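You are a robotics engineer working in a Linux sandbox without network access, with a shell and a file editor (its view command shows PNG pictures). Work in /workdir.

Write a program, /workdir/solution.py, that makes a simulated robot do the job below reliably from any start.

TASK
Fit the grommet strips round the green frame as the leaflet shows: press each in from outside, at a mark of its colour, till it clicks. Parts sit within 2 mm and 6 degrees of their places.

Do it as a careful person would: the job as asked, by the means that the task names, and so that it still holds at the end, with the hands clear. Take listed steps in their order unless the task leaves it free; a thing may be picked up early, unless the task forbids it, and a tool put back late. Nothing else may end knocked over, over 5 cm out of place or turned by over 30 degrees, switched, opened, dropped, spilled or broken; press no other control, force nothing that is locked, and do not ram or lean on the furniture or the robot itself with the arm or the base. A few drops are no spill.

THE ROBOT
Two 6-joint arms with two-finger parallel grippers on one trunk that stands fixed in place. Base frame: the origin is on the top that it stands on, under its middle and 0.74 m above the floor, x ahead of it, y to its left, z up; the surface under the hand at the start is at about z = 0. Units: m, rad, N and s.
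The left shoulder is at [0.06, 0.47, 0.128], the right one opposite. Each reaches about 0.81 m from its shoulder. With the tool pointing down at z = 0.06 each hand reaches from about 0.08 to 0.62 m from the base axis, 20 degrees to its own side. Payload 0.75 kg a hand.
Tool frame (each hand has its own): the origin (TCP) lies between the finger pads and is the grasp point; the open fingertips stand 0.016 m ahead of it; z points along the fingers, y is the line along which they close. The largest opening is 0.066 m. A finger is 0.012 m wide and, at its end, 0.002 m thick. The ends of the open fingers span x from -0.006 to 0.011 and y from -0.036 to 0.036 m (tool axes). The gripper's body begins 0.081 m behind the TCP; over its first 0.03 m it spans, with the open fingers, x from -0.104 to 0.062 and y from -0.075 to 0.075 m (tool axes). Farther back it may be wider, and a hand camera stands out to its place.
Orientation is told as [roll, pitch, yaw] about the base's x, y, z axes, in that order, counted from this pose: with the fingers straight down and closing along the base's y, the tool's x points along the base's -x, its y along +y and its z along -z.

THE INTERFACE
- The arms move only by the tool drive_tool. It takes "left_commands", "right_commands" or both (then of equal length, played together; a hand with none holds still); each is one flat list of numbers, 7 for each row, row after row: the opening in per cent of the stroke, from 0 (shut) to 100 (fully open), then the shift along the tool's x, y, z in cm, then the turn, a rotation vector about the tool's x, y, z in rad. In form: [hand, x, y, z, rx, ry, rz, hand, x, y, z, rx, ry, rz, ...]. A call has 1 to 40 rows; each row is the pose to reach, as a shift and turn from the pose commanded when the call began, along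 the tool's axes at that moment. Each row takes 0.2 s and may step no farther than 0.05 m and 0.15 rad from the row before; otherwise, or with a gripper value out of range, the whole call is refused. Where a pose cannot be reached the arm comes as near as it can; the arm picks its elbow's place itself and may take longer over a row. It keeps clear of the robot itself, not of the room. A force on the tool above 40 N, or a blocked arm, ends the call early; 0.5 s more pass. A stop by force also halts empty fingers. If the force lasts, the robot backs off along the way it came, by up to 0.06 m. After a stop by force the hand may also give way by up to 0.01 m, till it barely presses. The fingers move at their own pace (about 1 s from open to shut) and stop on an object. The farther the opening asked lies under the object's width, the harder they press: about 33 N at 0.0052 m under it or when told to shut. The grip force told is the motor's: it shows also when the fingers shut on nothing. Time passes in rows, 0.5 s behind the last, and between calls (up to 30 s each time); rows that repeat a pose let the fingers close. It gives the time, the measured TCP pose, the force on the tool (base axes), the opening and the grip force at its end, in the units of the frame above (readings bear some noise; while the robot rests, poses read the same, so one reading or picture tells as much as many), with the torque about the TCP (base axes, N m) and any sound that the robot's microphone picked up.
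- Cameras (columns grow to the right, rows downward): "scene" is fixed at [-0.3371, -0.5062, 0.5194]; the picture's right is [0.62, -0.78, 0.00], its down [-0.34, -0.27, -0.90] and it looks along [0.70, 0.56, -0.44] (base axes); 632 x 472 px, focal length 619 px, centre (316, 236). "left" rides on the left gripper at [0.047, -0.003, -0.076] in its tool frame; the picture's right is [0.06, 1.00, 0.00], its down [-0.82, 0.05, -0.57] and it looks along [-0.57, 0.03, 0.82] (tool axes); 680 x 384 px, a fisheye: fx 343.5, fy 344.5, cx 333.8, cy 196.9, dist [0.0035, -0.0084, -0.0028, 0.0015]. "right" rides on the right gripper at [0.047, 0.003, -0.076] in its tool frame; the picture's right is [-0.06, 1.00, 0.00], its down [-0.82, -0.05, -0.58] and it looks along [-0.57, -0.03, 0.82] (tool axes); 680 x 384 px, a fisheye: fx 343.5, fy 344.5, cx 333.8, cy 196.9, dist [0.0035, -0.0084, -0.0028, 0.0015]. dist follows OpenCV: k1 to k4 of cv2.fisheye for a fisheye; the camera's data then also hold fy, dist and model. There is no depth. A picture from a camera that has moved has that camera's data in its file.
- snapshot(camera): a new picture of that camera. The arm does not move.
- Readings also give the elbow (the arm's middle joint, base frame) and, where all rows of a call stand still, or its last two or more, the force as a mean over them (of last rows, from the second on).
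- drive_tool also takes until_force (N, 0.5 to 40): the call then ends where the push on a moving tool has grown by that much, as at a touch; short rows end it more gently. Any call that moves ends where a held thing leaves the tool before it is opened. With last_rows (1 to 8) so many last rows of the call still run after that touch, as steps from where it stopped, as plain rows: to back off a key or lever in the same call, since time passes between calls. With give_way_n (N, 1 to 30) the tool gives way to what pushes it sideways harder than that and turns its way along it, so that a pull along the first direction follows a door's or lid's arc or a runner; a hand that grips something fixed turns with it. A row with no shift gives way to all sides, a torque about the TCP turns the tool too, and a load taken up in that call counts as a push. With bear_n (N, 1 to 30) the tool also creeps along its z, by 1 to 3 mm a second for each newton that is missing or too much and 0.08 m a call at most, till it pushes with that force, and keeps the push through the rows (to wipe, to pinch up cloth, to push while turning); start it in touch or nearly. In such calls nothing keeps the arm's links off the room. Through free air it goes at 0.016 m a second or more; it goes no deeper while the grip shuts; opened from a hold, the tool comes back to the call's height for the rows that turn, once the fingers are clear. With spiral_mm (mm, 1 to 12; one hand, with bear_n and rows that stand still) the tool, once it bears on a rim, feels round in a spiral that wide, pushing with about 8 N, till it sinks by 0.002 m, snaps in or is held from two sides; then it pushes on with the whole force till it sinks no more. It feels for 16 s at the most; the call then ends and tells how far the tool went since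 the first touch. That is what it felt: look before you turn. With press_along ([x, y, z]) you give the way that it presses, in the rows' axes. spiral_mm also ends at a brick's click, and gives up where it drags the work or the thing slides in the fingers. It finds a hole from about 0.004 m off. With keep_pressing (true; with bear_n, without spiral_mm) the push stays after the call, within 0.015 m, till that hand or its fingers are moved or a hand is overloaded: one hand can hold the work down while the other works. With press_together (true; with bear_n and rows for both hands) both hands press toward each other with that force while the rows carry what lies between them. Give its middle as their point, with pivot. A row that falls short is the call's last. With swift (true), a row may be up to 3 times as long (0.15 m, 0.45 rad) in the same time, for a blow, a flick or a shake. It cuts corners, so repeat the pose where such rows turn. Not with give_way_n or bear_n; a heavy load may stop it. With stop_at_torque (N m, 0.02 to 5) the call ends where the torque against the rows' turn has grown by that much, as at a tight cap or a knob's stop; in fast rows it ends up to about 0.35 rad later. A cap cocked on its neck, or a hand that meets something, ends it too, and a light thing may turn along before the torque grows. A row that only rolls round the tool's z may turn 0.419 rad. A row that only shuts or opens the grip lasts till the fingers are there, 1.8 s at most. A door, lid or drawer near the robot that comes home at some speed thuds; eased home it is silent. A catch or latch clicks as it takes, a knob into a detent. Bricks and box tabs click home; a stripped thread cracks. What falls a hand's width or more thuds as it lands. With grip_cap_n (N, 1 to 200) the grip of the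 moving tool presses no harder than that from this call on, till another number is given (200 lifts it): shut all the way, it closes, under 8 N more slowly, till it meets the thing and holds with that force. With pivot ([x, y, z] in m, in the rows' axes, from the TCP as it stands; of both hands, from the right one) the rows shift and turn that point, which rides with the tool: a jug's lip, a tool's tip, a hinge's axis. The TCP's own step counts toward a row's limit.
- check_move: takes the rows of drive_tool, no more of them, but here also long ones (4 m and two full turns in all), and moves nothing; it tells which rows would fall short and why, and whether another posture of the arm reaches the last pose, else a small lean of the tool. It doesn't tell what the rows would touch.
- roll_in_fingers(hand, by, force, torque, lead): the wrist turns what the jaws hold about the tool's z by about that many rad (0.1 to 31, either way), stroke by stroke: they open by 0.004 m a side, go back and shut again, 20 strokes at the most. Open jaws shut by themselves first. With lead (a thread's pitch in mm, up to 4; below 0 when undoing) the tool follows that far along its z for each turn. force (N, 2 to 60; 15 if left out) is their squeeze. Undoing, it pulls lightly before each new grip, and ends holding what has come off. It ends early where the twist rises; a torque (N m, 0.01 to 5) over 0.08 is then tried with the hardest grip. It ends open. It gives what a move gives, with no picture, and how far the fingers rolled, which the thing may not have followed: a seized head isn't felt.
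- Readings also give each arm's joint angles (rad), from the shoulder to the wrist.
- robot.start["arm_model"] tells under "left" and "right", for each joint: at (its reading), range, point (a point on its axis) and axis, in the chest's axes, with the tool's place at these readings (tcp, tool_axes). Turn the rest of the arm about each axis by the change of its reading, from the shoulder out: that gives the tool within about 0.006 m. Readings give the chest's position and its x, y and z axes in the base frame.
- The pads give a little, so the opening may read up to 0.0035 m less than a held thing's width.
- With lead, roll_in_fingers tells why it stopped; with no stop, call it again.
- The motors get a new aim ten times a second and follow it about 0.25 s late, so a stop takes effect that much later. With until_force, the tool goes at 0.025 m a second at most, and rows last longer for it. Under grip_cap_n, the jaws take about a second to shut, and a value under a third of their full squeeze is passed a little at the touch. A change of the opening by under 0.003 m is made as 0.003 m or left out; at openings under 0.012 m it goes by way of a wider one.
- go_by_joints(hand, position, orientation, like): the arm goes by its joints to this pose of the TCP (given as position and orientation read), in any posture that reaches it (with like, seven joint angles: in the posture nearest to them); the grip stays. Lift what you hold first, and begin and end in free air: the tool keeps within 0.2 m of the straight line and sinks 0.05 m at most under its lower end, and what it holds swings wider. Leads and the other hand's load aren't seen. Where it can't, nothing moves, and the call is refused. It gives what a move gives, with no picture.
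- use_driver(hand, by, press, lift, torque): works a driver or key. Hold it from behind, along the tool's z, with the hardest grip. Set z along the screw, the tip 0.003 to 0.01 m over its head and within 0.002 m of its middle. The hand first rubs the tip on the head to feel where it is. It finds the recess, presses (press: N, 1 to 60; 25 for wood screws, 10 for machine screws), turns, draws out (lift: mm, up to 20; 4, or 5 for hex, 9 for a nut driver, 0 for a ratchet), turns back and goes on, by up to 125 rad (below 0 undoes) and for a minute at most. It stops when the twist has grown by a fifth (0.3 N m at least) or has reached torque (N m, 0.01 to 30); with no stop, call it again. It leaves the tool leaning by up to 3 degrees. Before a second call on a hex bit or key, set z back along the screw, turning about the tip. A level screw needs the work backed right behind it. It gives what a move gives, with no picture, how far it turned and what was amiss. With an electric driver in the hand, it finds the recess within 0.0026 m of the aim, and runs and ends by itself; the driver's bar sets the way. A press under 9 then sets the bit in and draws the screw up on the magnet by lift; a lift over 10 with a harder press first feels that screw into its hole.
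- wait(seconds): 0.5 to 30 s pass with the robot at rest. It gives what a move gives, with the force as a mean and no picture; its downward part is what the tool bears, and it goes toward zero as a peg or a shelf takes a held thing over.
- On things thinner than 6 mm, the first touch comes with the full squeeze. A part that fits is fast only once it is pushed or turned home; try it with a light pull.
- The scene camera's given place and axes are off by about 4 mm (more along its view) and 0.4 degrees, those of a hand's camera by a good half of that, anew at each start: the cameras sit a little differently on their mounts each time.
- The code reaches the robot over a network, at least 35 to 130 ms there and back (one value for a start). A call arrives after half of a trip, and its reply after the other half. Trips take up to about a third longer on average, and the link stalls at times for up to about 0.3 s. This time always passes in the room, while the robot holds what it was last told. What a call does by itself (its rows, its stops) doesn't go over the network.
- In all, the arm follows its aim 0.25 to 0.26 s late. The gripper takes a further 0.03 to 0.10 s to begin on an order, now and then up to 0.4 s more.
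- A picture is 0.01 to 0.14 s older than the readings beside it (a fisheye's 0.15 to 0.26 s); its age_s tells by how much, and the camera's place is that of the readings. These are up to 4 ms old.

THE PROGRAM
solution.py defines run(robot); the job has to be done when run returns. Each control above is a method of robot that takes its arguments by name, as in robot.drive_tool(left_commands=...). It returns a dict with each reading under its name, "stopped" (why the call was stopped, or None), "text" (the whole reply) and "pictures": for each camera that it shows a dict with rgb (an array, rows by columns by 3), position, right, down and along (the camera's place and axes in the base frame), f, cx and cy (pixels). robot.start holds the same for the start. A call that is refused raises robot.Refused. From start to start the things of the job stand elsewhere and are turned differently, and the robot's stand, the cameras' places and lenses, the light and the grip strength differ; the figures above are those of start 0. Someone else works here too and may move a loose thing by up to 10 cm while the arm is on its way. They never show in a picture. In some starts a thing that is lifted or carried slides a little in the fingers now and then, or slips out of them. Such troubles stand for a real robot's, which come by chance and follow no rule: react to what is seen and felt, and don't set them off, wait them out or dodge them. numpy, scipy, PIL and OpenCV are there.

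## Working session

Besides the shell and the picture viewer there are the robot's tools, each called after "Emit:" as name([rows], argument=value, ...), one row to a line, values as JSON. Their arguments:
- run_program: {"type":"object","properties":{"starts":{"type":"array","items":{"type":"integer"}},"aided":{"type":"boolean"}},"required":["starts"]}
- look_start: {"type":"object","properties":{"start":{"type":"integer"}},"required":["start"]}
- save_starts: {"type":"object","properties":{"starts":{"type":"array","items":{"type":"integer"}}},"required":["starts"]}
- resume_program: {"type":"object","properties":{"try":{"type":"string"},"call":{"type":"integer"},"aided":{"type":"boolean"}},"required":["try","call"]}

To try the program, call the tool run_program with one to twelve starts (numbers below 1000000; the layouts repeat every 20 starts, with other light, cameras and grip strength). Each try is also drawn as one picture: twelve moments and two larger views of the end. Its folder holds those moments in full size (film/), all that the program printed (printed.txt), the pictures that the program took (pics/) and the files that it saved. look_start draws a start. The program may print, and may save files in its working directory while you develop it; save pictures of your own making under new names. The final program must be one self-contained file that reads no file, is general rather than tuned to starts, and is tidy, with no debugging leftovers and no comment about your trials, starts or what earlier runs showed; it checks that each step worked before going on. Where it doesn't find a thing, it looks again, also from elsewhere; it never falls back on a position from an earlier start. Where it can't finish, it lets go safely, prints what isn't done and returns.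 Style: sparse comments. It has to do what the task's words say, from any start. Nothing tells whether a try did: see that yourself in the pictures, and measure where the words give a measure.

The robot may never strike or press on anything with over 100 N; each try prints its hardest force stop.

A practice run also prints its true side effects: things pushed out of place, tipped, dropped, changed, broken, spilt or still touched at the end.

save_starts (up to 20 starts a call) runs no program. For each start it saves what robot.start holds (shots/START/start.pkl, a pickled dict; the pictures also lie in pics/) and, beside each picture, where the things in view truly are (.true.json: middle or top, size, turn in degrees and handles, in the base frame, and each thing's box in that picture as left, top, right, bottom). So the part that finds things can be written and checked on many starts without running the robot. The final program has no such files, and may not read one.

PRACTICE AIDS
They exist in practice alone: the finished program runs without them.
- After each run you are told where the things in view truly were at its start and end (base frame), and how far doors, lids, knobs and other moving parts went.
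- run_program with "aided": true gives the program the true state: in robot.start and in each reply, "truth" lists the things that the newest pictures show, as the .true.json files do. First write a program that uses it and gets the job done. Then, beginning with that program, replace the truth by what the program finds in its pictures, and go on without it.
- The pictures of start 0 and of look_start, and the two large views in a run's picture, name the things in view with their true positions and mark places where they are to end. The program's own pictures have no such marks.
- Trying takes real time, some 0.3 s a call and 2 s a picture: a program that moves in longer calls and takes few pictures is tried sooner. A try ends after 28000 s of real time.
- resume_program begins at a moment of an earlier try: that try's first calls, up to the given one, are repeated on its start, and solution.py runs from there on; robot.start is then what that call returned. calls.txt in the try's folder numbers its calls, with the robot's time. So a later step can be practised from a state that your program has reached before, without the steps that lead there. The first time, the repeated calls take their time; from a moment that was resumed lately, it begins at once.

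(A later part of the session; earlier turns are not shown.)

Emit:
run_program(starts=[186,184,171,167,179,163,160,177,172,165,206,169])

```text
start 186: the program ran to its end; ended at 1536 s after 705 calls; force stops 0; side effects: none; picture: runs/049_start186/film.png
truly, at the start (base frame, m): frame jig middle [0.36, 0.246, 0.049], turned -95.0 degrees; short grommet strip middle [0.255, -0.364, 0.013], turned -89.0 degrees; short grommet strip middle [0.254, -0.302, 0.013], turned -89.0 degrees; medium grommet strip middle [0.313, -0.363, 0.013], turned -89.0 degrees; medium grommet strip middle [0.312, -0.301, 0.013], turned -89.0 degrees; long grommet strip middle [0.37, -0.351, 0.013], turned -89.0 degrees; long grommet strip middle [0.369, -0.269, 0.013], turned -89.0 degrees; long grommet strip middle [0.367, -0.187, 0.013], turned -89.0 degrees; long grommet strip middle [0.415, -0.35, 0.013], turned -89.0 degrees; long grommet strip middle [0.414, -0.268, 0.013], turned -89.0 degrees; long grommet strip middle [0.412, -0.186, 0.013], turned -89.0 degrees; medium grommet strip middle [0.311, -0.239, 0.013], turned -89.0 degrees; medium grommet strip middle [0.31, -0.177, 0.013], turned -89.0 degrees; short grommet strip middle [0.253, -0.24, 0.013], turned -89.0 degrees; short grommet strip middle [0.252, -0.178, 0.013], turned -89.0 degrees; grommet strip board middle [0.321, -0.27, 0.006], turned -89.0 degrees
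truly, at the end (base frame, m): frame jig middle [0.36, 0.246, 0.049], turned -95.0 degrees; short grommet strip middle [0.315, 0.153, 0.085], turned -164.0 degrees; short grommet strip middle [0.282, 0.136, 0.085], turned -142.0 degrees; medium grommet strip middle [0.254, 0.103, 0.085], turned -119.0 degrees; medium grommet strip middle [0.239, 0.059, 0.085], turned -99.0 degrees; long grommet strip middle [0.441, -0.01, 0.085], turned 71.0 degrees; long grommet strip middle [0.411, -0.057, 0.085], turned 44.0 degrees; long grommet strip middle [0.305, -0.078, 0.085], turned -20.0 degrees; long grommet strip middle [0.361, -0.083, 0.085], turned 10.0 degrees; long grommet strip middle [0.26, -0.045, 0.085], turned -53.0 degrees; long grommet strip middle [0.239, 0.007, 0.085], turned -81.0 degrees; medium grommet strip middle [0.449, 0.041, 0.085], turned 90.0 degrees; medium grommet strip middle [0.441, 0.088, 0.085], turned 110.0 degrees; short grommet strip middle [0.389, 0.147, 0.085], turned 155.0 degrees; grommet strip board middle [0.321, -0.264, 0.006], turned -88.0 degrees
The black strip for hole -29: the pegs do not go far enough in with this grip.
calls 705 sim 1536.1 real 915 cpu 36 done 14 troubles 1

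start 184: the program ran to its end; ended at 2847 s after 1387 calls; force stops 0; side effects: none; picture: runs/049_start184/film.png
truly, at the start (base frame, m): frame jig middle [0.34, 0.259, 0.049], turned -90.0 degrees; short grommet strip middle [0.258, -0.363, 0.013], turned -90.0 degrees; short grommet strip middle [0.258, -0.301, 0.013], turned -90.0 degrees; medium grommet strip middle [0.316, -0.363, 0.013], turned -90.0 degrees; medium grommet strip middle [0.316, -0.301, 0.013], turned -90.0 degrees; long grommet strip middle [0.373, -0.352, 0.013], turned -90.0 degrees; long grommet strip middle [0.373, -0.27, 0.013], turned -90.0 degrees; long grommet strip middle [0.373, -0.188, 0.013], turned -90.0 degrees; long grommet strip middle [0.418, -0.352, 0.013], turned -90.0 degrees; long grommet strip middle [0.418, -0.27, 0.013], turned -90.0 degrees; long grommet strip middle [0.418, -0.188, 0.013], turned -90.0 degrees; medium grommet strip middle [0.316, -0.239, 0.013], turned -90.0 degrees; medium grommet strip middle [0.316, -0.177, 0.013], turned -90.0 degrees; short grommet strip middle [0.258, -0.239, 0.013], turned -90.0 degrees; short grommet strip middle [0.258, -0.177, 0.013], turned -90.0 degrees; grommet strip board middle [0.325, -0.27, 0.006], turned -90.0 degrees
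truly, at the end (base frame, m): frame jig middle [0.34, 0.259, 0.049], turned -90.0 degrees; short grommet strip middle [0.303, 0.162, 0.085], turned -160.0 degrees; short grommet strip middle [0.271, 0.142, 0.085], turned -137.0 degrees; medium grommet strip middle [0.246, 0.107, 0.085], turned -115.0 degrees; medium grommet strip middle [0.234, 0.062, 0.085], turned -95.0 degrees; long grommet strip middle [0.368, -0.069, 0.085], turned 15.0 degrees; long grommet strip middle [0.264, -0.04, 0.085], turned -48.0 degrees; long grommet strip middle [0.312, -0.069, 0.085], turned -15.0 degrees; long grommet strip middle [0.238, 0.01, 0.085], turned -76.0 degrees; long grommet strip middle [0.418, -0.27, 0.013], turned -90.0 degrees; long grommet strip middle [0.418, -0.188, 0.013], turned -90.0 degrees; medium grommet strip middle [0.445, 0.062, 0.085], turned 95.0 degrees; short grommet strip middle [0.377, 0.162, 0.085], turned 159.0 degrees; grommet strip board middle [0.325, -0.27, 0.006], turned -90.0 degrees; grommet leaflet middle [0.603, -0.033, 0.133], turned -86.0 degrees
The black strip for hole 23: the left arm cannot reach its goal.
The black strip for hole 23: the strip could not be taken in a good grip.
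The black strip for hole 23: the strip could not be taken in a good grip.
The black strip for hole 23: the strip could not be taken in a good grip.
The black strip for hole 23: the strip could not be taken in a good grip.
The black strip for hole 23: the strip could not be taken in a good grip.
The black strip for hole 23: the strip could not be taken in a good grip.
The black strip for hole 23: the strip could not be taken in a good grip.
The black strip for hole 23: the strip could not be taken in a good grip.
The black strip for hole 23: the strip could not be taken in a good grip.
The black strip for hole 23: the strip could not be taken in a good grip.
The black strip for hole 23: the strip could not be taken in a good grip.
The black strip for hole 29: the strip could not be taken in a good grip.
The black strip for hole 29: the strip could not be taken in a good grip.
The black strip for hole 29: the strip could not be taken in a good grip.
The black strip for hole 29: the strip could not be taken in a good grip.
The black strip for hole 29: the strip could not be taken in a good grip.
The black strip for hole 29: the strip could not be taken in a good grip.
The black strip for hole 29: the strip could not be taken in a good grip.
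The black strip for hole 29: the strip could not be taken in a good grip.
The black strip for hole 29: the strip could not be taken in a good grip.
The black strip for hole 29: the strip could not be taken in a good grip.
The black strip for hole 29: the strip could not be taken in a good grip.
The black strip for hole 29: the strip could not be taken in a good grip.
The black strip for hole 35: the strip could not be taken in a good grip.
Not done: the black strip at hole 23.
Not done: the black strip at hole 29.
calls 1387 sim 2847.2 real 1436 cpu 99 done 12 troubles 25

start 171: the program ran to its end; ended at 1406 s after 656 calls; force stops 0; side effects: none; picture: runs/049_start171/film.png
truly, at the start (base frame, m): frame jig middle [0.34, 0.259, 0.049], turned -90.0 degrees; short grommet strip middle [0.255, -0.363, 0.013], turned -92.0 degrees; short grommet strip middle [0.258, -0.301, 0.013], turned -92.0 degrees; medium grommet strip middle [0.313, -0.366, 0.013], turned -92.0 degrees; medium grommet strip middle [0.316, -0.304, 0.013], turned -92.0 degrees; long grommet strip middle [0.371, -0.357, 0.013], turned -92.0 degrees; long grommet strip middle [0.374, -0.275, 0.013], turned -92.0 degrees; long grommet strip middle [0.378, -0.193, 0.013], turned -92.0 degrees; long grommet strip middle [0.416, -0.359, 0.013], turned -92.0 degrees; long grommet strip middle [0.419, -0.277, 0.013], turned -92.0 degrees; long grommet strip middle [0.423, -0.195, 0.013], turned -92.0 degrees; medium grommet strip middle [0.318, -0.242, 0.013], turned -92.0 degrees; medium grommet strip middle [0.321, -0.18, 0.013], turned -92.0 degrees; short grommet strip middle [0.26, -0.239, 0.013], turned -92.0 degrees; short grommet strip middle [0.263,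 -0.177, 0.013], turned -92.0 degrees; grommet strip board middle [0.326, -0.273, 0.006], turned -92.0 degrees
truly, at the end (base frame, m): frame jig middle [0.34, 0.259, 0.049], turned -90.0 degrees; short grommet strip middle [0.303, 0.162, 0.085], turned -160.0 degrees; short grommet strip middle [0.377, 0.162, 0.085], turned 159.0 degrees; medium grommet strip middle [0.246, 0.107, 0.085], turned -115.0 degrees; medium grommet strip middle [0.434, 0.107, 0.085], turned 115.0 degrees; long grommet strip middle [0.415, -0.04, 0.085], turned 48.0 degrees; long grommet strip middle [0.311, -0.069, 0.085], turned -15.0 degrees; long grommet strip middle [0.368, -0.069, 0.085], turned 15.0 degrees; long grommet strip middle [0.441, 0.01, 0.085], turned 76.0 degrees; long grommet strip middle [0.264, -0.04, 0.085], turned -48.0 degrees; long grommet strip middle [0.238, 0.01, 0.085], turned -76.0 degrees; medium grommet strip middle [0.445, 0.061, 0.085], turned 95.0 degrees; medium grommet strip middle [0.234, 0.062, 0.085], turned -95.0 degrees; short grommet strip middle [0.27, 0.142, 0.085], turned -137.0 degrees; grommet strip board middle [0.326, -0.273, 0.006], turned -92.0 degrees; grommet leaflet middle [0.608, -0.037, 0.133], turned -90.0 degrees
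calls 656 sim 1406.2 real 840 cpu 36 done 14 troubles 0

start 167: the program ran to its end; ended at 1604 s after 704 calls; force stops 0; side effects: none; picture: runs/049_start167/film.png
truly, at the start (base frame, m): frame jig middle [0.275, 0.276, 0.049], turned -97.0 degrees; short grommet strip middle [0.208, -0.313, 0.013], turned -90.0 degrees; short grommet strip middle [0.208, -0.251, 0.013], turned -90.0 degrees; medium grommet strip middle [0.266, -0.313, 0.013], turned -90.0 degrees; medium grommet strip middle [0.266, -0.251, 0.013], turned -90.0 degrees; long grommet strip middle [0.323, -0.302, 0.013], turned -90.0 degrees; long grommet strip middle [0.323, -0.22, 0.013], turned -90.0 degrees; long grommet strip middle [0.323, -0.138, 0.013], turned -90.0 degrees; long grommet strip middle [0.368, -0.302, 0.013], turned -90.0 degrees; long grommet strip middle [0.368, -0.22, 0.013], turned -90.0 degrees; long grommet strip middle [0.368, -0.138, 0.013], turned -90.0 degrees; medium grommet strip middle [0.266, -0.189, 0.013], turned -90.0 degrees; medium grommet strip middle [0.266, -0.127, 0.013], turned -90.0 degrees; short grommet strip middle [0.208, -0.189, 0.013], turned -90.0 degrees; short grommet strip middle [0.208, -0.127, 0.013], turned -90.0 degrees; grommet strip board middle [0.275, -0.22, 0.006], turned -90.0 degrees
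truly, at the end (base frame, m): frame jig middle [0.275, 0.276, 0.049], turned -97.0 degrees; short grommet strip middle [0.227, 0.184, 0.085], turned -166.0 degrees; short grommet strip middle [0.193, 0.168, 0.085], turned -144.0 degrees; medium grommet strip middle [0.165, 0.137, 0.085], turned -121.0 degrees; medium grommet strip middle [0.148, 0.093, 0.085], turned -101.0 degrees; long grommet strip middle [0.209, -0.046, 0.085], turned -22.0 degrees; long grommet strip middle [0.347, 0.017, 0.085], turned 69.0 degrees; long grommet strip middle [0.146, 0.041, 0.085], turned -83.0 degrees; long grommet strip middle [0.316, -0.029, 0.085], turned 42.0 degrees; long grommet strip middle [0.265, -0.053, 0.085], turned 8.0 degrees; long grommet strip middle [0.165, -0.012, 0.085], turned -55.0 degrees; medium grommet strip middle [0.351, 0.115, 0.085], turned 108.0 degrees; medium grommet strip middle [0.357, 0.068, 0.085], turned 88.0 degrees; short grommet strip middle [0.301, 0.175, 0.085], turned 153.0 degrees; grommet strip board middle [0.275, -0.22, 0.006], turned -90.0 degrees; grommet leaflet middle [0.556, 0.069, 0.133], turned -91.0 degrees
calls 704 sim 1604.1 real 910 cpu 37 done 14 troubles 0

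start 179: the program ran to its end; ended at 1388 s after 647 calls; force stops 0; side effects: none; picture: runs/049_start179/film.png
truly, at the start (base frame, m): frame jig middle [0.29, 0.259, 0.049], turned -90.0 degrees; short grommet strip middle [0.208, -0.363, 0.013], turned -90.0 degrees; short grommet strip middle [0.208, -0.301, 0.013], turned -90.0 degrees; medium grommet strip middle [0.266, -0.363, 0.013], turned -90.0 degrees; medium grommet strip middle [0.266, -0.301, 0.013], turned -90.0 degrees; long grommet strip middle [0.323, -0.352, 0.013], turned -90.0 degrees; long grommet strip middle [0.323, -0.27, 0.013], turned -90.0 degrees; long grommet strip middle [0.323, -0.188, 0.013], turned -90.0 degrees; long grommet strip middle [0.368, -0.352, 0.013], turned -90.0 degrees; long grommet strip middle [0.368, -0.27, 0.013], turned -90.0 degrees; long grommet strip middle [0.368, -0.188, 0.013], turned -90.0 degrees; medium grommet strip middle [0.266, -0.239, 0.013], turned -90.0 degrees; medium grommet strip middle [0.266, -0.177, 0.013], turned -90.0 degrees; short grommet strip middle [0.208, -0.239, 0.013], turned -90.0 degrees; short grommet strip middle [0.208, -0.177, 0.013], turned -90.0 degrees; grommet leaflet middle [0.565, -0.009, 0.133], turned -92.0 degrees
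truly, at the end (base frame, m): frame jig middle [0.29, 0.259, 0.049], turned -90.0 degrees; short grommet strip middle [0.253, 0.162, 0.085], turned -159.0 degrees; short grommet strip middle [0.221, 0.142, 0.085], turned -137.0 degrees; medium grommet strip middle [0.196, 0.107, 0.085], turned -115.0 degrees; medium grommet strip middle [0.185, 0.062, 0.085], turned -95.0 degrees; long grommet strip middle [0.189, 0.01, 0.085], turned -76.0 degrees; long grommet strip middle [0.214, -0.04, 0.085], turned -48.0 degrees; long grommet strip middle [0.391, 0.01, 0.085], turned 76.0 degrees; long grommet strip middle [0.318, -0.069, 0.085], turned 15.0 degrees; long grommet strip middle [0.262, -0.069, 0.085], turned -15.0 degrees; long grommet strip middle [0.366, -0.04, 0.085], turned 48.0 degrees; medium grommet strip middle [0.395, 0.062, 0.085], turned 95.0 degrees; short grommet strip middle [0.327, 0.162, 0.085], turned 159.0 degrees; grommet strip board middle [0.275, -0.27, 0.006], turned -90.0 degrees; grommet leaflet middle [0.565, -0.009, 0.133], turned -92.0 degrees
calls 647 sim 1388.2 real 835 cpu 34 done 14 troubles 0

start 163: the program ran to its end; ended at 1432 s after 657 calls; force stops 0; side effects: none; picture: runs/049_start163/film.png
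truly, at the start (base frame, m): frame jig middle [0.29, 0.309, 0.049], turned -90.0 degrees; short grommet strip middle [0.233, -0.313, 0.013], turned -83.0 degrees; short grommet strip middle [0.225, -0.251, 0.013], turned -83.0 degrees; medium grommet strip middle [0.291, -0.306, 0.013], turned -83.0 degrees; medium grommet strip middle [0.283, -0.244, 0.013], turned -83.0 degrees; long grommet strip middle [0.346, -0.288, 0.013], turned -83.0 degrees; long grommet strip middle [0.336, -0.206, 0.013], turned -83.0 degrees; long grommet strip middle [0.326, -0.125, 0.013], turned -83.0 degrees; long grommet strip middle [0.391, -0.282, 0.013], turned -83.0 degrees; long grommet strip middle [0.381, -0.201, 0.013], turned -83.0 degrees; long grommet strip middle [0.371, -0.12, 0.013], turned -83.0 degrees; medium grommet strip middle [0.276, -0.182, 0.013], turned -83.0 degrees; medium grommet strip middle [0.268, -0.121, 0.013], turned -83.0 degrees; short grommet strip middle [0.218, -0.189, 0.013], turned -83.0 degrees; short grommet strip middle [0.211, -0.128, 0.013], turned -83.0 degrees; grommet strip board middle [0.288, -0.212, 0.006], turned -83.0 degrees
truly, at the end (base frame, m): frame jig middle [0.29, 0.309, 0.049], turned -90.0 degrees; short grommet strip middle [0.253, 0.212, 0.085], turned -159.0 degrees; short grommet strip middle [0.221, 0.192, 0.085], turned -137.0 degrees; medium grommet strip middle [0.185, 0.112, 0.085], turned -95.0 degrees; long grommet strip middle [0.262, -0.019, 0.085], turned -15.0 degrees; long grommet strip middle [0.391, 0.06, 0.085], turned 76.0 degrees; long grommet strip middle [0.318, -0.019, 0.085], turned 15.0 degrees; long grommet strip middle [0.189, 0.06, 0.085], turned -76.0 degrees; long grommet strip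 middle [0.366, 0.01, 0.085], turned 48.0 degrees; long grommet strip middle [0.214, 0.01, 0.085], turned -48.0 degrees; medium grommet strip middle [0.196, 0.157, 0.085], turned -115.0 degrees; short grommet strip middle [0.327, 0.212, 0.085], turned 159.0 degrees; grommet strip board middle [0.289, -0.212, 0.006], turned -83.0 degrees; grommet leaflet middle [0.569, 0.045, 0.133], turned -90.0 degrees
calls 657 sim 1432.4 real 842 cpu 32 done 14 troubles 0

start 160: the program ran to its end; ended at 1786 s after 832 calls; force stops 0; side effects: none; picture: runs/049_start160/film.png
truly, at the start (base frame, m): frame jig middle [0.34, 0.309, 0.049], turned -90.0 degrees; short grommet strip middle [0.278, -0.312, 0.013], turned -87.0 degrees; short grommet strip middle [0.275, -0.25, 0.013], turned -87.0 degrees; medium grommet strip middle [0.336, -0.309, 0.013], turned -87.0 degrees; medium grommet strip middle [0.333, -0.247, 0.013], turned -87.0 degrees; long grommet strip middle [0.393, -0.295, 0.013], turned -87.0 degrees; long grommet strip middle [0.388, -0.213, 0.013], turned -87.0 degrees; long grommet strip middle [0.384, -0.131, 0.013], turned -87.0 degrees; long grommet strip middle [0.438, -0.292, 0.013], turned -87.0 degrees; long grommet strip middle [0.433, -0.21, 0.013], turned -87.0 degrees; long grommet strip middle [0.429, -0.128, 0.013], turned -87.0 degrees; medium grommet strip middle [0.329, -0.185, 0.013], turned -87.0 degrees; medium grommet strip middle [0.326, -0.123, 0.013], turned -87.0 degrees; short grommet strip middle [0.271, -0.188, 0.013], turned -87.0 degrees; short grommet strip middle [0.268, -0.126, 0.013], turned -87.0 degrees; grommet strip board middle [0.34, -0.216, 0.006], turned -87.0 degrees
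truly, at the end (base frame, m): frame jig middle [0.34, 0.309, 0.049], turned -90.0 degrees; short grommet strip middle [0.271, 0.192, 0.085], turned -137.0 degrees; medium grommet strip middle [0.246, 0.157, 0.085], turned -115.0 degrees; medium grommet strip middle [0.234, 0.112, 0.085], turned -95.0 degrees; long grommet strip middle [0.368, -0.019, 0.085], turned 15.0 degrees; long grommet strip middle [0.416, 0.01, 0.085], turned 48.0 degrees; long grommet strip middle [0.264, 0.01, 0.085], turned -48.0 degrees; long grommet strip middle [0.441, 0.06, 0.085], turned 76.0 degrees; long grommet strip middle [0.312, -0.019, 0.085], turned -15.0 degrees; long grommet strip middle [0.238, 0.06, 0.085], turned -76.0 degrees; short grommet strip middle [0.303, 0.212, 0.085], turned -159.0 degrees; short grommet strip middle [0.377, 0.212, 0.085], turned 159.0 degrees; grommet strip board middle [0.34, -0.216, 0.006], turned -87.0 degrees; red towel middle [0.288, -0.698, 0.023], its own corners [[0.374, -0.681, 0.003], [0.332, -0.752, 0.003], [0.347, -0.774, 0.013], [0.167, -0.596, 0.011]], 23% lying open; grommet leaflet middle [0.614, 0.044, 0.133], turned -88.0 degrees
calls 832 sim 1785.6 real 1001 cpu 38 done 14 troubles 0

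start 177: the program ran to its end; ended at 1638 s after 706 calls; force stops 0; side effects: none; picture: runs/049_start177/film.png
truly, at the start (base frame, m): frame jig middle [0.34, 0.309, 0.049], turned -90.0 degrees; short grommet strip middle [0.258, -0.313, 0.013], turned -90.0 degrees; short grommet strip middle [0.258, -0.251, 0.013], turned -90.0 degrees; medium grommet strip middle [0.316, -0.313, 0.013], turned -90.0 degrees; medium grommet strip middle [0.316, -0.251, 0.013], turned -90.0 degrees; long grommet strip middle [0.373, -0.302, 0.013], turned -90.0 degrees; long grommet strip middle [0.373, -0.22, 0.013], turned -90.0 degrees; long grommet strip middle [0.373, -0.138, 0.013], turned -90.0 degrees; long grommet strip middle [0.418, -0.302, 0.013], turned -90.0 degrees; long grommet strip middle [0.418, -0.22, 0.013], turned -90.0 degrees; long grommet strip middle [0.418, -0.138, 0.013], turned -90.0 degrees; medium grommet strip middle [0.316, -0.189, 0.013], turned -90.0 degrees; medium grommet strip middle [0.316, -0.127, 0.013], turned -90.0 degrees; short grommet strip middle [0.258, -0.189, 0.013], turned -90.0 degrees; short grommet strip middle [0.258, -0.127, 0.013], turned -90.0 degrees; grommet strip board middle [0.325, -0.22, 0.006], turned -90.0 degrees
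truly, at the end (base frame, m): frame jig middle [0.34, 0.309, 0.049], turned -90.0 degrees; short grommet strip middle [0.303, 0.212, 0.085], turned -159.0 degrees; short grommet strip middle [0.377, 0.212, 0.085], turned 159.0 degrees; medium grommet strip middle [0.246, 0.157, 0.085], turned -115.0 degrees; long grommet strip middle [0.312, -0.019, 0.085], turned -15.0 degrees; long grommet strip middle [0.416, 0.01, 0.085], turned 48.0 degrees; long grommet strip middle [0.264, 0.01, 0.085], turned -48.0 degrees; long grommet strip middle [0.441, 0.06, 0.085], turned 76.0 degrees; long grommet strip middle [0.368, -0.019, 0.085], turned 15.0 degrees; long grommet strip middle [0.239, 0.06, 0.085], turned -76.0 degrees; short grommet strip middle [0.271, 0.192, 0.085], turned -137.0 degrees; grommet strip board middle [0.325, -0.226, 0.006], turned -90.0 degrees; grommet leaflet middle [0.606, 0.07, 0.133], turned -93.0 degrees; red towel middle [0.288, -0.698, 0.023], its own corners [[0.374, -0.681, 0.003], [0.332, -0.752, 0.003], [0.347, -0.774, 0.013], [0.166, -0.596, 0.011]], 23% lying open
calls 706 sim 1638.2 real 919 cpu 35 done 14 troubles 0

start 172: the program ran to its end; ended at 1467 s after 660 calls; force stops 0; side effects: none; picture: runs/049_start172/film.png
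truly, at the start (base frame, m): frame jig middle [0.29, 0.309, 0.049], turned -90.0 degrees; short grommet strip middle [0.208, -0.313, 0.013], turned -90.0 degrees; short grommet strip middle [0.208, -0.251, 0.013], turned -90.0 degrees; medium grommet strip middle [0.266, -0.313, 0.013], turned -90.0 degrees; medium grommet strip middle [0.266, -0.251, 0.013], turned -90.0 degrees; long grommet strip middle [0.323, -0.302, 0.013], turned -90.0 degrees; long grommet strip middle [0.323, -0.22, 0.013], turned -90.0 degrees; long grommet strip middle [0.323, -0.138, 0.013], turned -90.0 degrees; long grommet strip middle [0.368, -0.302, 0.013], turned -90.0 degrees; long grommet strip middle [0.368, -0.22, 0.013], turned -90.0 degrees; long grommet strip middle [0.368, -0.138, 0.013], turned -90.0 degrees; medium grommet strip middle [0.266, -0.189, 0.013], turned -90.0 degrees; medium grommet strip middle [0.266, -0.127, 0.013], turned -90.0 degrees; short grommet strip middle [0.208, -0.189, 0.013], turned -90.0 degrees; short grommet strip middle [0.208, -0.127, 0.013], turned -90.0 degrees; grommet leaflet middle [0.554, 0.02, 0.133], turned -89.0 degrees
truly, at the end (base frame, m): frame jig middle [0.29, 0.309, 0.049], turned -90.0 degrees; short grommet strip middle [0.253, 0.212, 0.085], turned -159.0 degrees; short grommet strip middle [0.221, 0.192, 0.085], turned -137.0 degrees; medium grommet strip middle [0.196, 0.157, 0.085], turned -115.0 degrees; medium grommet strip middle [0.185, 0.112, 0.085], turned -95.0 degrees; long grommet strip middle [0.189, 0.06, 0.085], turned -76.0 degrees; long grommet strip middle [0.391, 0.06, 0.085], turned 76.0 degrees; long grommet strip middle [0.366, 0.01, 0.085], turned 48.0 degrees; long grommet strip middle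 [0.262, -0.019, 0.085], turned -15.0 degrees; long grommet strip middle [0.214, 0.01, 0.085], turned -48.0 degrees; medium grommet strip middle [0.384, 0.157, 0.085], turned 115.0 degrees; medium grommet strip middle [0.395, 0.112, 0.085], turned 95.0 degrees; short grommet strip middle [0.327, 0.212, 0.085], turned 160.0 degrees; short grommet strip middle [0.359, 0.192, 0.085], turned 137.0 degrees; grommet strip board middle [0.275, -0.22, 0.006], turned -90.0 degrees; grommet leaflet middle [0.554, 0.02, 0.133], turned -89.0 degrees
calls 660 sim 1467.2 real 851 cpu 32 done 14 troubles 0

start 165: the program ran to its end; ended at 1311 s after 596 calls; force stops 0; side effects: none; picture: runs/049_start165/film.png
truly, at the start (base frame, m): frame jig middle [0.34, 0.259, 0.049], turned -90.0 degrees; short grommet strip middle [0.258, -0.363, 0.013], turned -90.0 degrees; short grommet strip middle [0.258, -0.301, 0.013], turned -90.0 degrees; medium grommet strip middle [0.316, -0.363, 0.013], turned -90.0 degrees; medium grommet strip middle [0.316, -0.301, 0.013], turned -90.0 degrees; long grommet strip middle [0.373, -0.352, 0.013], turned -90.0 degrees; long grommet strip middle [0.373, -0.27, 0.013], turned -90.0 degrees; long grommet strip middle [0.373, -0.188, 0.013], turned -90.0 degrees; long grommet strip middle [0.418, -0.352, 0.013], turned -90.0 degrees; long grommet strip middle [0.418, -0.27, 0.013], turned -90.0 degrees; long grommet strip middle [0.418, -0.188, 0.013], turned -90.0 degrees; medium grommet strip middle [0.316, -0.239, 0.013], turned -90.0 degrees; medium grommet strip middle [0.316, -0.177, 0.013], turned -90.0 degrees; short grommet strip middle [0.258, -0.239, 0.013], turned -90.0 degrees; short grommet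 strip middle [0.258, -0.177, 0.013], turned -90.0 degrees; grommet strip board middle [0.325, -0.27, 0.006], turned -90.0 degrees
truly, at the end (base frame, m): frame jig middle [0.34, 0.259, 0.049], turned -90.0 degrees; short grommet strip middle [0.303, 0.162, 0.085], turned -159.0 degrees; short grommet strip middle [0.271, 0.142, 0.085], turned -137.0 degrees; medium grommet strip middle [0.246, 0.107, 0.085], turned -115.0 degrees; medium grommet strip middle [0.235, 0.062, 0.085], turned -95.0 degrees; long grommet strip middle [0.441, 0.01, 0.085], turned 76.0 degrees; long grommet strip middle [0.416, -0.04, 0.085], turned 48.0 degrees; long grommet strip middle [0.368, -0.069, 0.085], turned 15.0 degrees; long grommet strip middle [0.264, -0.04, 0.085], turned -48.0 degrees; long grommet strip middle [0.239, 0.01, 0.085], turned -76.0 degrees; long grommet strip middle [0.312, -0.069, 0.085], turned -15.0 degrees; short grommet strip middle [0.377, 0.162, 0.085], turned 159.0 degrees; grommet strip board middle [0.325, -0.271, 0.006], turned -90.0 degrees; grommet leaflet middle [0.604, -0.026, 0.133], turned -88.0 degrees
calls 596 sim 1310.7 real 779 cpu 33 done 14 troubles 0

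start 206: the program ran to its end; ended at 1367 s after 620 calls; force stops 0; side effects: none; picture: runs/049_start206/film.png
truly, at the start (base frame, m): frame jig middle [0.36, 0.246, 0.049], turned -95.0 degrees; short grommet strip middle [0.255, -0.364, 0.013], turned -89.0 degrees; short grommet strip middle [0.254, -0.302, 0.013], turned -89.0 degrees; medium grommet strip middle [0.313, -0.363, 0.013], turned -89.0 degrees; medium grommet strip middle [0.312, -0.301, 0.013], turned -89.0 degrees; long grommet strip middle [0.37, -0.351, 0.013], turned -89.0 degrees; long grommet strip middle [0.369, -0.269, 0.013], turned -89.0 degrees; long grommet strip middle [0.367, -0.187, 0.013], turned -89.0 degrees; long grommet strip middle [0.415, -0.35, 0.013], turned -89.0 degrees; long grommet strip middle [0.414, -0.268, 0.013], turned -89.0 degrees; long grommet strip middle [0.412, -0.186, 0.013], turned -89.0 degrees; medium grommet strip middle [0.311, -0.239, 0.013], turned -89.0 degrees; medium grommet strip middle [0.31, -0.177, 0.013], turned -89.0 degrees; short grommet strip middle [0.253, -0.24, 0.013], turned -89.0 degrees; short grommet strip middle [0.252, -0.178, 0.013], turned -89.0 degrees; grommet strip board middle [0.321, -0.27, 0.006], turned -89.0 degrees
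truly, at the end (base frame, m): frame jig middle [0.36, 0.246, 0.049], turned -95.0 degrees; short grommet strip middle [0.315, 0.153, 0.085], turned -164.0 degrees; short grommet strip middle [0.389, 0.147, 0.085], turned 155.0 degrees; medium grommet strip middle [0.254, 0.103, 0.085], turned -119.0 degrees; medium grommet strip middle [0.441, 0.088, 0.085], turned 110.0 degrees; long grommet strip middle [0.441, -0.01, 0.085], turned 71.0 degrees; long grommet strip middle [0.305, -0.078, 0.085], turned -20.0 degrees; long grommet strip middle [0.361, -0.083, 0.085], turned 10.0 degrees; long grommet strip middle [0.411, -0.057, 0.085], turned 44.0 degrees; long grommet strip middle [0.26, -0.045, 0.085], turned -53.0 degrees; long grommet strip middle [0.239, 0.007, 0.085], turned -81.0 degrees; medium grommet strip middle [0.239, 0.059, 0.085], turned -99.0 degrees; medium grommet strip middle [0.449, 0.041, 0.085], turned 90.0 degrees; short grommet strip middle [0.282, 0.136, 0.085], turned -142.0 degrees; grommet strip board middle [0.321, -0.27, 0.006], turned -89.0 degrees
calls 620 sim 1367.3 real 798 cpu 29 done 14 troubles 0

start 169: the program ran to its end; ended at 1801 s after 825 calls; force stops 0; side effects: none; picture: runs/049_start169/film.png
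truly, at the start (base frame, m): frame jig middle [0.34, 0.309, 0.049], turned -90.0 degrees; short grommet strip middle [0.258, -0.313, 0.013], turned -90.0 degrees; short grommet strip middle [0.258, -0.251, 0.013], turned -90.0 degrees; medium grommet strip middle [0.316, -0.313, 0.013], turned -90.0 degrees; medium grommet strip middle [0.316, -0.251, 0.013], turned -90.0 degrees; long grommet strip middle [0.373, -0.302, 0.013], turned -90.0 degrees; long grommet strip middle [0.373, -0.22, 0.013], turned -90.0 degrees; long grommet strip middle [0.373, -0.138, 0.013], turned -90.0 degrees; long grommet strip middle [0.418, -0.302, 0.013], turned -90.0 degrees; long grommet strip middle [0.418, -0.22, 0.013], turned -90.0 degrees; long grommet strip middle [0.418, -0.138, 0.013], turned -90.0 degrees; medium grommet strip middle [0.316, -0.189, 0.013], turned -90.0 degrees; medium grommet strip middle [0.316, -0.127, 0.013], turned -90.0 degrees; short grommet strip middle [0.258, -0.189, 0.013], turned -90.0 degrees; short grommet strip middle [0.258, -0.127, 0.013], turned -90.0 degrees; grommet strip board middle [0.325, -0.22, 0.006], turned -90.0 degrees
truly, at the end (base frame, m): frame jig middle [0.34, 0.309, 0.049], turned -90.0 degrees; short grommet strip middle [0.303, 0.212, 0.085], turned -160.0 degrees; short grommet strip middle [0.271, 0.192, 0.085], turned -137.0 degrees; medium grommet strip middle [0.235, 0.112, 0.085], turned -95.0 degrees; medium grommet strip middle [0.246, 0.157, 0.085], turned -115.0 degrees; long grommet strip middle [0.441, 0.06, 0.085], turned 76.0 degrees; long grommet strip middle [0.416, 0.01, 0.085], turned 48.0 degrees; long grommet strip middle [0.264, 0.01, 0.085], turned -48.0 degrees; long grommet strip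 middle [0.368, -0.019, 0.085], turned 15.0 degrees; long grommet strip middle [0.312, -0.019, 0.085], turned -15.0 degrees; long grommet strip middle [0.239, 0.06, 0.085], turned -76.0 degrees; medium grommet strip middle [0.445, 0.112, 0.085], turned 95.0 degrees; short grommet strip middle [0.377, 0.212, 0.085], turned 159.0 degrees; grommet strip board middle [0.325, -0.22, 0.006], turned -90.0 degrees; grommet leaflet middle [0.609, 0.084, 0.133], turned -89.0 degrees; red towel middle [0.288, -0.698, 0.023], its own corners [[0.374, -0.681, 0.003], [0.332, -0.752, 0.003], [0.347, -0.774, 0.013], [0.166, -0.596, 0.011]], 23% lying open
The black strip for hole 29: the pegs do not go far enough in with this grip.
calls 825 sim 1801.5 real 1004 cpu 41 done 14 troubles 1
```

```bash
cd /workdir; sed -n '/===== black 23/,$p' runs/049_start184/trace.txt | grep -vE "come|frame [lr]|travel|landed" | head -90 | cut -c1-170
```

```text
  22   52.3 ===== black 23 frame [342.66  44.41  -0.25]
  22   52.3   ways [('l', 0.43), ('l', 0.5), ('l', 0.57)]
  22   52.3   PICK
  22   52.3    plan_grip b[ 370 -357   10] -0/0:0.84 ('right', -0.15)
  25   59.6    spot [-1.3   1.8   3.63  0.55 -0.22  0.01] 0.32
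  27   63.8      advance [ 1.04 -1.39  1.24] F [ 1.4 -0.7  3. ]
  31   72.7    grip r 0.00 -> 34.70
  33   74.1     held [-7.82  0.09 -3.62] lean -0.15 lead -1.73 d [ 0.93 -0.12  0.04  0.2  -0.22 -0.1 ] 219.00 0.88
  33   74.1   PUT_DOWN
  33   74.1    relay [164. -70.] 120.00
  35   82.0     held [-8.05  0.07 -3.32] lean -0.14 lead -1.99 d [ 0.21  0.01 -0.26 -0.34 -0.3  -0.24] 237.00 0.94
  37   85.7     advance [1.06 0.37 1.77] F [ 1.2 -0.5  6.5]
  38   87.8    grip r 49.84 -> 49.70
  39   89.2   PICK
  39   89.2    plan_grip b[164 -70   5] 120/-0:2.00 ('left', 0.43)
  44  105.2    spot [-2.14  0.58  1.61  0.12  0.01 -0.4 ] 0.63
  47  112.0    spot [-0.06 -0.35  0.09 -0.04  0.08 -0.01] 0.48
  48  113.9      advance [ 1.36 -1.   -0.18] F [-1.  -1.6  3.1]
  50  119.1    grip l 0.00 -> 34.90
  52  120.4     held [-10.78  -0.03  -1.85] lean 0.44 lead 0.58 d [ 0.79  0.07 -0.17 -0.25 -0.34  0.16] 201.00 0.87
  52  120.4  INSERT left 23
  54  125.8    held [-10.71   0.    -1.58] lean 0.45 lead 0.56 d [-0.08 -0.01 -0.17  0.02 -0.55  0.14] 234.00 0.99
  58  133.7    held [-10.71   0.    -1.58] lean 0.45 lead 0.56 d [0. 0. 0. 0. 0. 0.] 231.00 1.00
  58  133.7   REL tips [-14.42  -1.43  -0.13] [0.37 0.21 0.22] 
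  60  136.7    held [-10.71   0.    -1.58] lean 0.45 lead 0.56 d [0. 0. 0. 0. 0. 0.] 234.00 1.00
  60  136.7   REL tips [-13.73  -1.46   0.02] [-0.31  0.22  0.08] 
  61  138.0     advance [-2.86 -2.05  0.78] F [ 14.7 -17.2  -0.6]
  62  139.8     press 5 0 x -8.64 [-2.43  1.91] F [ 8.8 -3.1 -4.2]
  63  141.7    press 0 0 x -8.88 [-3.16 -1.11] F [ 6.3 -8.9  1.3]
  63  141.7   PUSH gap inf lead 0.56 lean 0.45
  66  147.3    held [-10.47   0.06  -1.59] lean 0.42 lead 0.32 d [-0.19  0.01 -0.33 -0.02  1.83  0.4 ] 231.00 1.00
  66  147.3   REL tips [-14.08  -0.02  -0.17] [-0.17  1.82  0.6 ] 
  67  149.6     advance [-2.76 -1.64  0.03] F [ 13.8 -18.2  -0.9]
  68  151.4     press 5 0 x -8.60 [-1.94  0.84] F [ 15.2 -13.4  -1.3]
  69  152.5     press 5 0.70 x -8.49 [-1.9   1.12] F [ 13.1 -12.   -2.6]
  70  153.7     press 5 -0.70 x -8.37 [-1.96  1.32] F [ 9.6 -6.2 -3.2]
  71  155.7    press 0 0 x -8.03 [-1.18 -0.9 ] F [ 7.3 -9.4  0.3]
  71  155.7   PUSH gap 8.39 lead 0.32 lean 0.42
  74  161.2    held [-10.11   0.05  -1.76] lean 0.37 lead 0.07 d [-0.29  0.05 -0.34  0.07  2.87  0.22] 225.00 1.00
  74  161.2   REL tips [-15.4   -0.41   0.31] [-0.03  4.76  0.74] 
  76  164.1    held [-10.11   0.05  -1.76] lean 0.37 lead 0.07 d [0. 0. 0. 0. 0. 0.] 225.00 1.00
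  76  164.1   REL tips [-14.01   0.17   1.23] [-0.29  0.11  0.14] 
  77  166.5     advance [-2.7  -1.26  0.37] F [ 15.7 -19.6  -1.1]
  78  168.3     press 5 0 x -7.32 [-0.73  1.96] F [ 3.   2.9 -6.4]
  79  169.5     press 5 0.70 x -7.22 [-0.7   2.06] F [ 8.9 -6.1 -4.6]
  80  170.7     press 5 -0.70 x -7.10 [-0.77  2.16] F [ 12.4 -10.5  -3.2]
  81  172.0     press 2 0 x -6.88 [-0.66  2.3 ] F [ 18.9 -21.   -0.7]
  82  173.6     press 5 0 x -6.51 [-0.68  2.83] F [ 16.4 -13.7  -2. ]
  83  175.6    press 0 0 x -4.58 [0.12 2.16] F [ 0.7  0.1 -1.6]
  83  175.6   PUSH gap 6.54 lead 0.07 lean 0.37
  86  181.4    held [-8.04  0.17 -3.59] lean 0.17 lead 0.44 d [-1.52 -0.01  0.19 -0.09 11.34  0.67] 261.00 1.00
  86  181.4   REL tips [-15.47  -0.85  -1.9 ] [-0.12 11.37  0.75] 
  86  181.4  ways [('l', 0.43), ('l', 0.5), ('l', 0.57)]
  86  181.4  CLEAR_HANDS
  88  184.8   grip l 0.00 -> 34.80
  88  184.8   PUT_DOWN
  88  184.8    relay [182. -70.] -180.00
  90  190.8     held [-8.05  0.21 -3.73] lean 0.16 lead 0.46 d [ 0.03 -0.03  0.11  0.05  0.2   0.13] 207.00 0.78
  92  195.8     advance [ 1.47 -0.94  3.54] F [ 0.1 -4.4  8.3]
  93  198.3    grip l 49.84 -> 49.70
  94  199.8   ways [('l', 0.43), ('l', 0.5), ('l', 0.57)]
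  94  199.8   PICK
  94  199.8    plan_grip b[182 -70   5] -180/-0:2.00 ('left', 0.43)
  97  206.2    spot False 0.37
  97  206.2    SEARCH_ROUND
  99  212.3     strips 1 b[185 -70   6] -179/-0:0.89
  99  212.3   PICK
  99  212.3    plan_grip b[185 -70   6] -179/-0:1.39 ('left', 0.43)
 102  221.4    spot [  6.42 -10.5    1.6    4.09 -89.95   3.45] 0.38
 102  221.4   PICK
 102  221.4    plan_grip b[178 -59   7] 5/-90:1.39 ('right', 0.82)
 106  237.7    spot [ -1.63 -11.71  -6.61  -1.62 113.2   -4.01] 0.49
 106  237.7   PICK
 106  237.7    plan_grip b[186 -70   6] 2/23:1.39 ('right', -0.36)
 109  245.4    spot [-10.73   0.38  -4.86  -0.38 -23.32  -1.22] 0.25
 109  245.4   PICK
 109  245.4    plan_grip b[174 -70   5] 1/-0:1.39 ('right', -0.15)
 112  251.3    spot [11.21 -0.3  -0.03  0.2  24.44 -0.2 ] 0.26
 112  251.3   PICK
 112  251.3    plan_grip b[185 -70   5] 0/24:1.39 ('right', -0.38)
 115  257.4    spot [ -8.94   0.3   -4.57   0.05 -24.4   -1.27] 0.25
 115  257.4   PICK
 115  257.4    plan_grip b[175 -70   5] -1/-0:1.39 ('right', -0.15)
 118  263.0    spot [10.5  -0.06  0.34 -0.28 24.4   2.14] 0.22
 118  263.0   PICK
 118  263.0    plan_grip b[186 -70   5] 1/24:1.39 ('right', -0.38)
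 121  269.0    spot [-10.1    0.28  -4.54  -0.1  -24.43  -0.24] 0.22
 121  269.0   PICK
 121  269.0    plan_grip b[175 -70   5] 1/-0:1.39 ('right', -0.15)
 124  274.9    spot [11.01 -0.25  0.1  -0.14 24.67  0.2 ] 0.33
```

```bash
cd /workdir; cat dev/t60.py; ls runs/049_start184/pics | sed -n 20,45p | tr '\n' ' '; sed -n '/^def resting_strip/,$p' src/b_vision.py; sed -n '/^class StripView/,/^def /p' src/b_vision.py
```

```text
import sys; sys.path.insert(0,'/workdir/dev')
from load import *
from PIL import Image
r=Run(sys.argv[1])
ims=[r.rgb(int(n)) for n in sys.argv[2:]]
Image.fromarray(np.vstack(ims).astype(np.uint8)).save('/workdir/tmp/m.png')
021_right.png 024_right.json 024_right.png 026_right.json 026_right.png 029_right.json 029_right.png 033_right.json 033_right.png 043_right.json 043_right.png 046_right.json 046_right.png 059_left.json 059_left.png 063_left.json 063_left.png 069_left.json 069_left.png 072_left.json 072_left.png 077_left.json 077_left.png 079_left.json 079_left.png 086_left.json def resting_strip(picture, camera, kind, place, headings, search):
    """Pose and likeness of a strip that lies near this place in one of the ways that it can lie."""
    def prior(T):
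        up = np.outer((camera @ T)[2, :3], (camera @ T)[2, :3])
        return linalg.block_diag(16 * np.eye(3) - 7 * up, 0.015 ** 2 * np.eye(3) + 0.01 * up)

    seeds = [inverse(camera) @ pose(place, turned(heading, pitch))
             for pitch in (UPRIGHT, ON_PEGS, ON_BACK) for heading in headings]
    score, fit = max(StripView(picture, kind, camera[2, :3]).search(seeds, search, prior),
                     key=lambda r: r[0] + 0.35 * r[1].share - 0.06 * abs((camera @ r[1].pose)[2, 0]))
    strip = camera @ fit.pose
    return strip, min(score, 0.25 + fit.share) * (-8 < strip[2, 3] < 28)


class StripView:
    """A strip of one kind in a picture: held, or resting and with `up` known in the camera's axes."""

    def __init__(self, picture, kind, up=None):
        self.picture, self.kind, self.shape = picture, kind, SHAPE[kind]
        self.up, self.held = up, up is None

    def plate(self, T):
        """How much the plate counts; a black one shines where it stands upright under the camera."""
        if self.kind != BLACK or self.held:
            return 1.0
        return 0.5 if -unit(T[:3, 3]) @ self.up > 0.9 and T[:3, 2] @ self.up > 0.98 else 1.0

    def silhouette(self, T, margin, zoom):
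        uv = self.picture.project(T, self.shape.corners)
        corner = np.floor(uv.min(0)) - margin
        canvas = np.zeros((uv.max(0) + margin - corner).astype(int)[::-1] * zoom, np.float32)
        return self.picture.draw_strip(canvas, T, self.kind, corner, zoom, self.plate(T)), corner

    def edges(self, T, reach):
        picture, eye = self.picture, inverse(T)[:3, 3]
        points, tangents = self.shape.edges(eye, not self.held)
        uv, normal = picture.normals(T, points, tangents)
        mask, corner = self.silhouette(T, 8, 4)

        def covered(pixels):
            u, v = np.clip((pixels - corner + 0.5) * 4, 0, np.array(mask.shape[::-1]) - 1).astype(int).T
            return mask[v, u] > 0

        normal[covered(uv + 0.8 * normal)] *= -1
        aside = normal[:, ::-1] * [-1, 1]
        usable = (picture.shows(uv) & covered(uv - 2.5 * normal) & ~covered(uv + 0.8 * normal)
                  & ~covered(uv + 3 * normal + aside) & ~covered(uv + 3 * normal - aside))
        points, uv, normal = points[usable], uv[usable], normal[usable]
        weight = np.where(self.shape.on_peg(points), 3.0, 3 * self.plate(T) ** 2)
        rows = points, uv, normal, picture.edges(uv, normal, reach, TINT[self.kind], 0.16), weight
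        dots = self.shape.roots - X * THICKNESS
        if not self.held or unit(eye - dots[0])[0] > -0.4:
            return rows
        spots = picture.spots(T, dots, np.tile(Y, (self.kind, 1)), reach, np.zeros_like(picture.fingers),
                              3.0 if self.kind == BLACK else 12.0)
        return [np.concatenate(column) for column in zip(rows, spots)]

    def fit(self, guess, prior):
        return Fit(self.picture, guess, prior, self.edges, (4, 3, 2, 2))

    def match(self, level, blur, T, search):
        """Slides the silhouette over the tint image; gives the likeness and the shifted pose."""
        mask, corner = self.silhouette(T, 6, 3)
        template = cv2.resize(mask, None, fx=1 / 3, fy=1 / 3, interpolation=cv2.INTER_AREA)
        template -= cv2.GaussianBlur(template, (0, 0), blur, borderType=cv2.BORDER_CONSTANT)
        if self.held:
            trim = 7 + int(0.08 * template.shape[1])
            template, corner = template[:, trim:-trim], corner + [trim, 0]
        size = np.array(template.shape[::-1]) + 2 * search
        region = cv2.getRectSubPix(level, tuple(map(int, size)), tuple(corner - search + (size - 1) / 2))
        _, score, _, at = cv2.minMaxLoc(cv2.matchTemplate(region, template, cv2.TM_CCOEFF_NORMED))
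        uv = self.picture.project(T, np.zeros(3)) + at - search
        return score, pose(self.picture.ray(uv) * np.linalg.norm(T[:3, 3]), T[:3, :3])

    def search(self, seeds, reach, prior):
        """Fits the most promising of the seed poses; gives each fit with its likeness."""
        level, seen = TINT[self.kind](self.picture.rgb), np.float32(self.picture.fingers == 0)
        blur = (3.5 if self.kind == BLACK else 9.0) * self.picture.focal[0] / np.linalg.norm(seeds[0][:3, 3])
        shading = cv2.GaussianBlur(level * seen, (0, 0), blur) / (cv2.GaussianBlur(seen, (0, 0), blur) + 1e-6)
        level = (level - shading) * seen
        matches = sorted((self.match(level, blur, T, reach) for T in seeds), key=lambda match: -match[0])
        fits = [self.fit(T, prior(T)) for _, T in matches[:5]]
        return [(self.match(level, blur, fit.pose, 1)[0], fit) for fit in fits]


def strip_blobs(picture, camera, kind):
```

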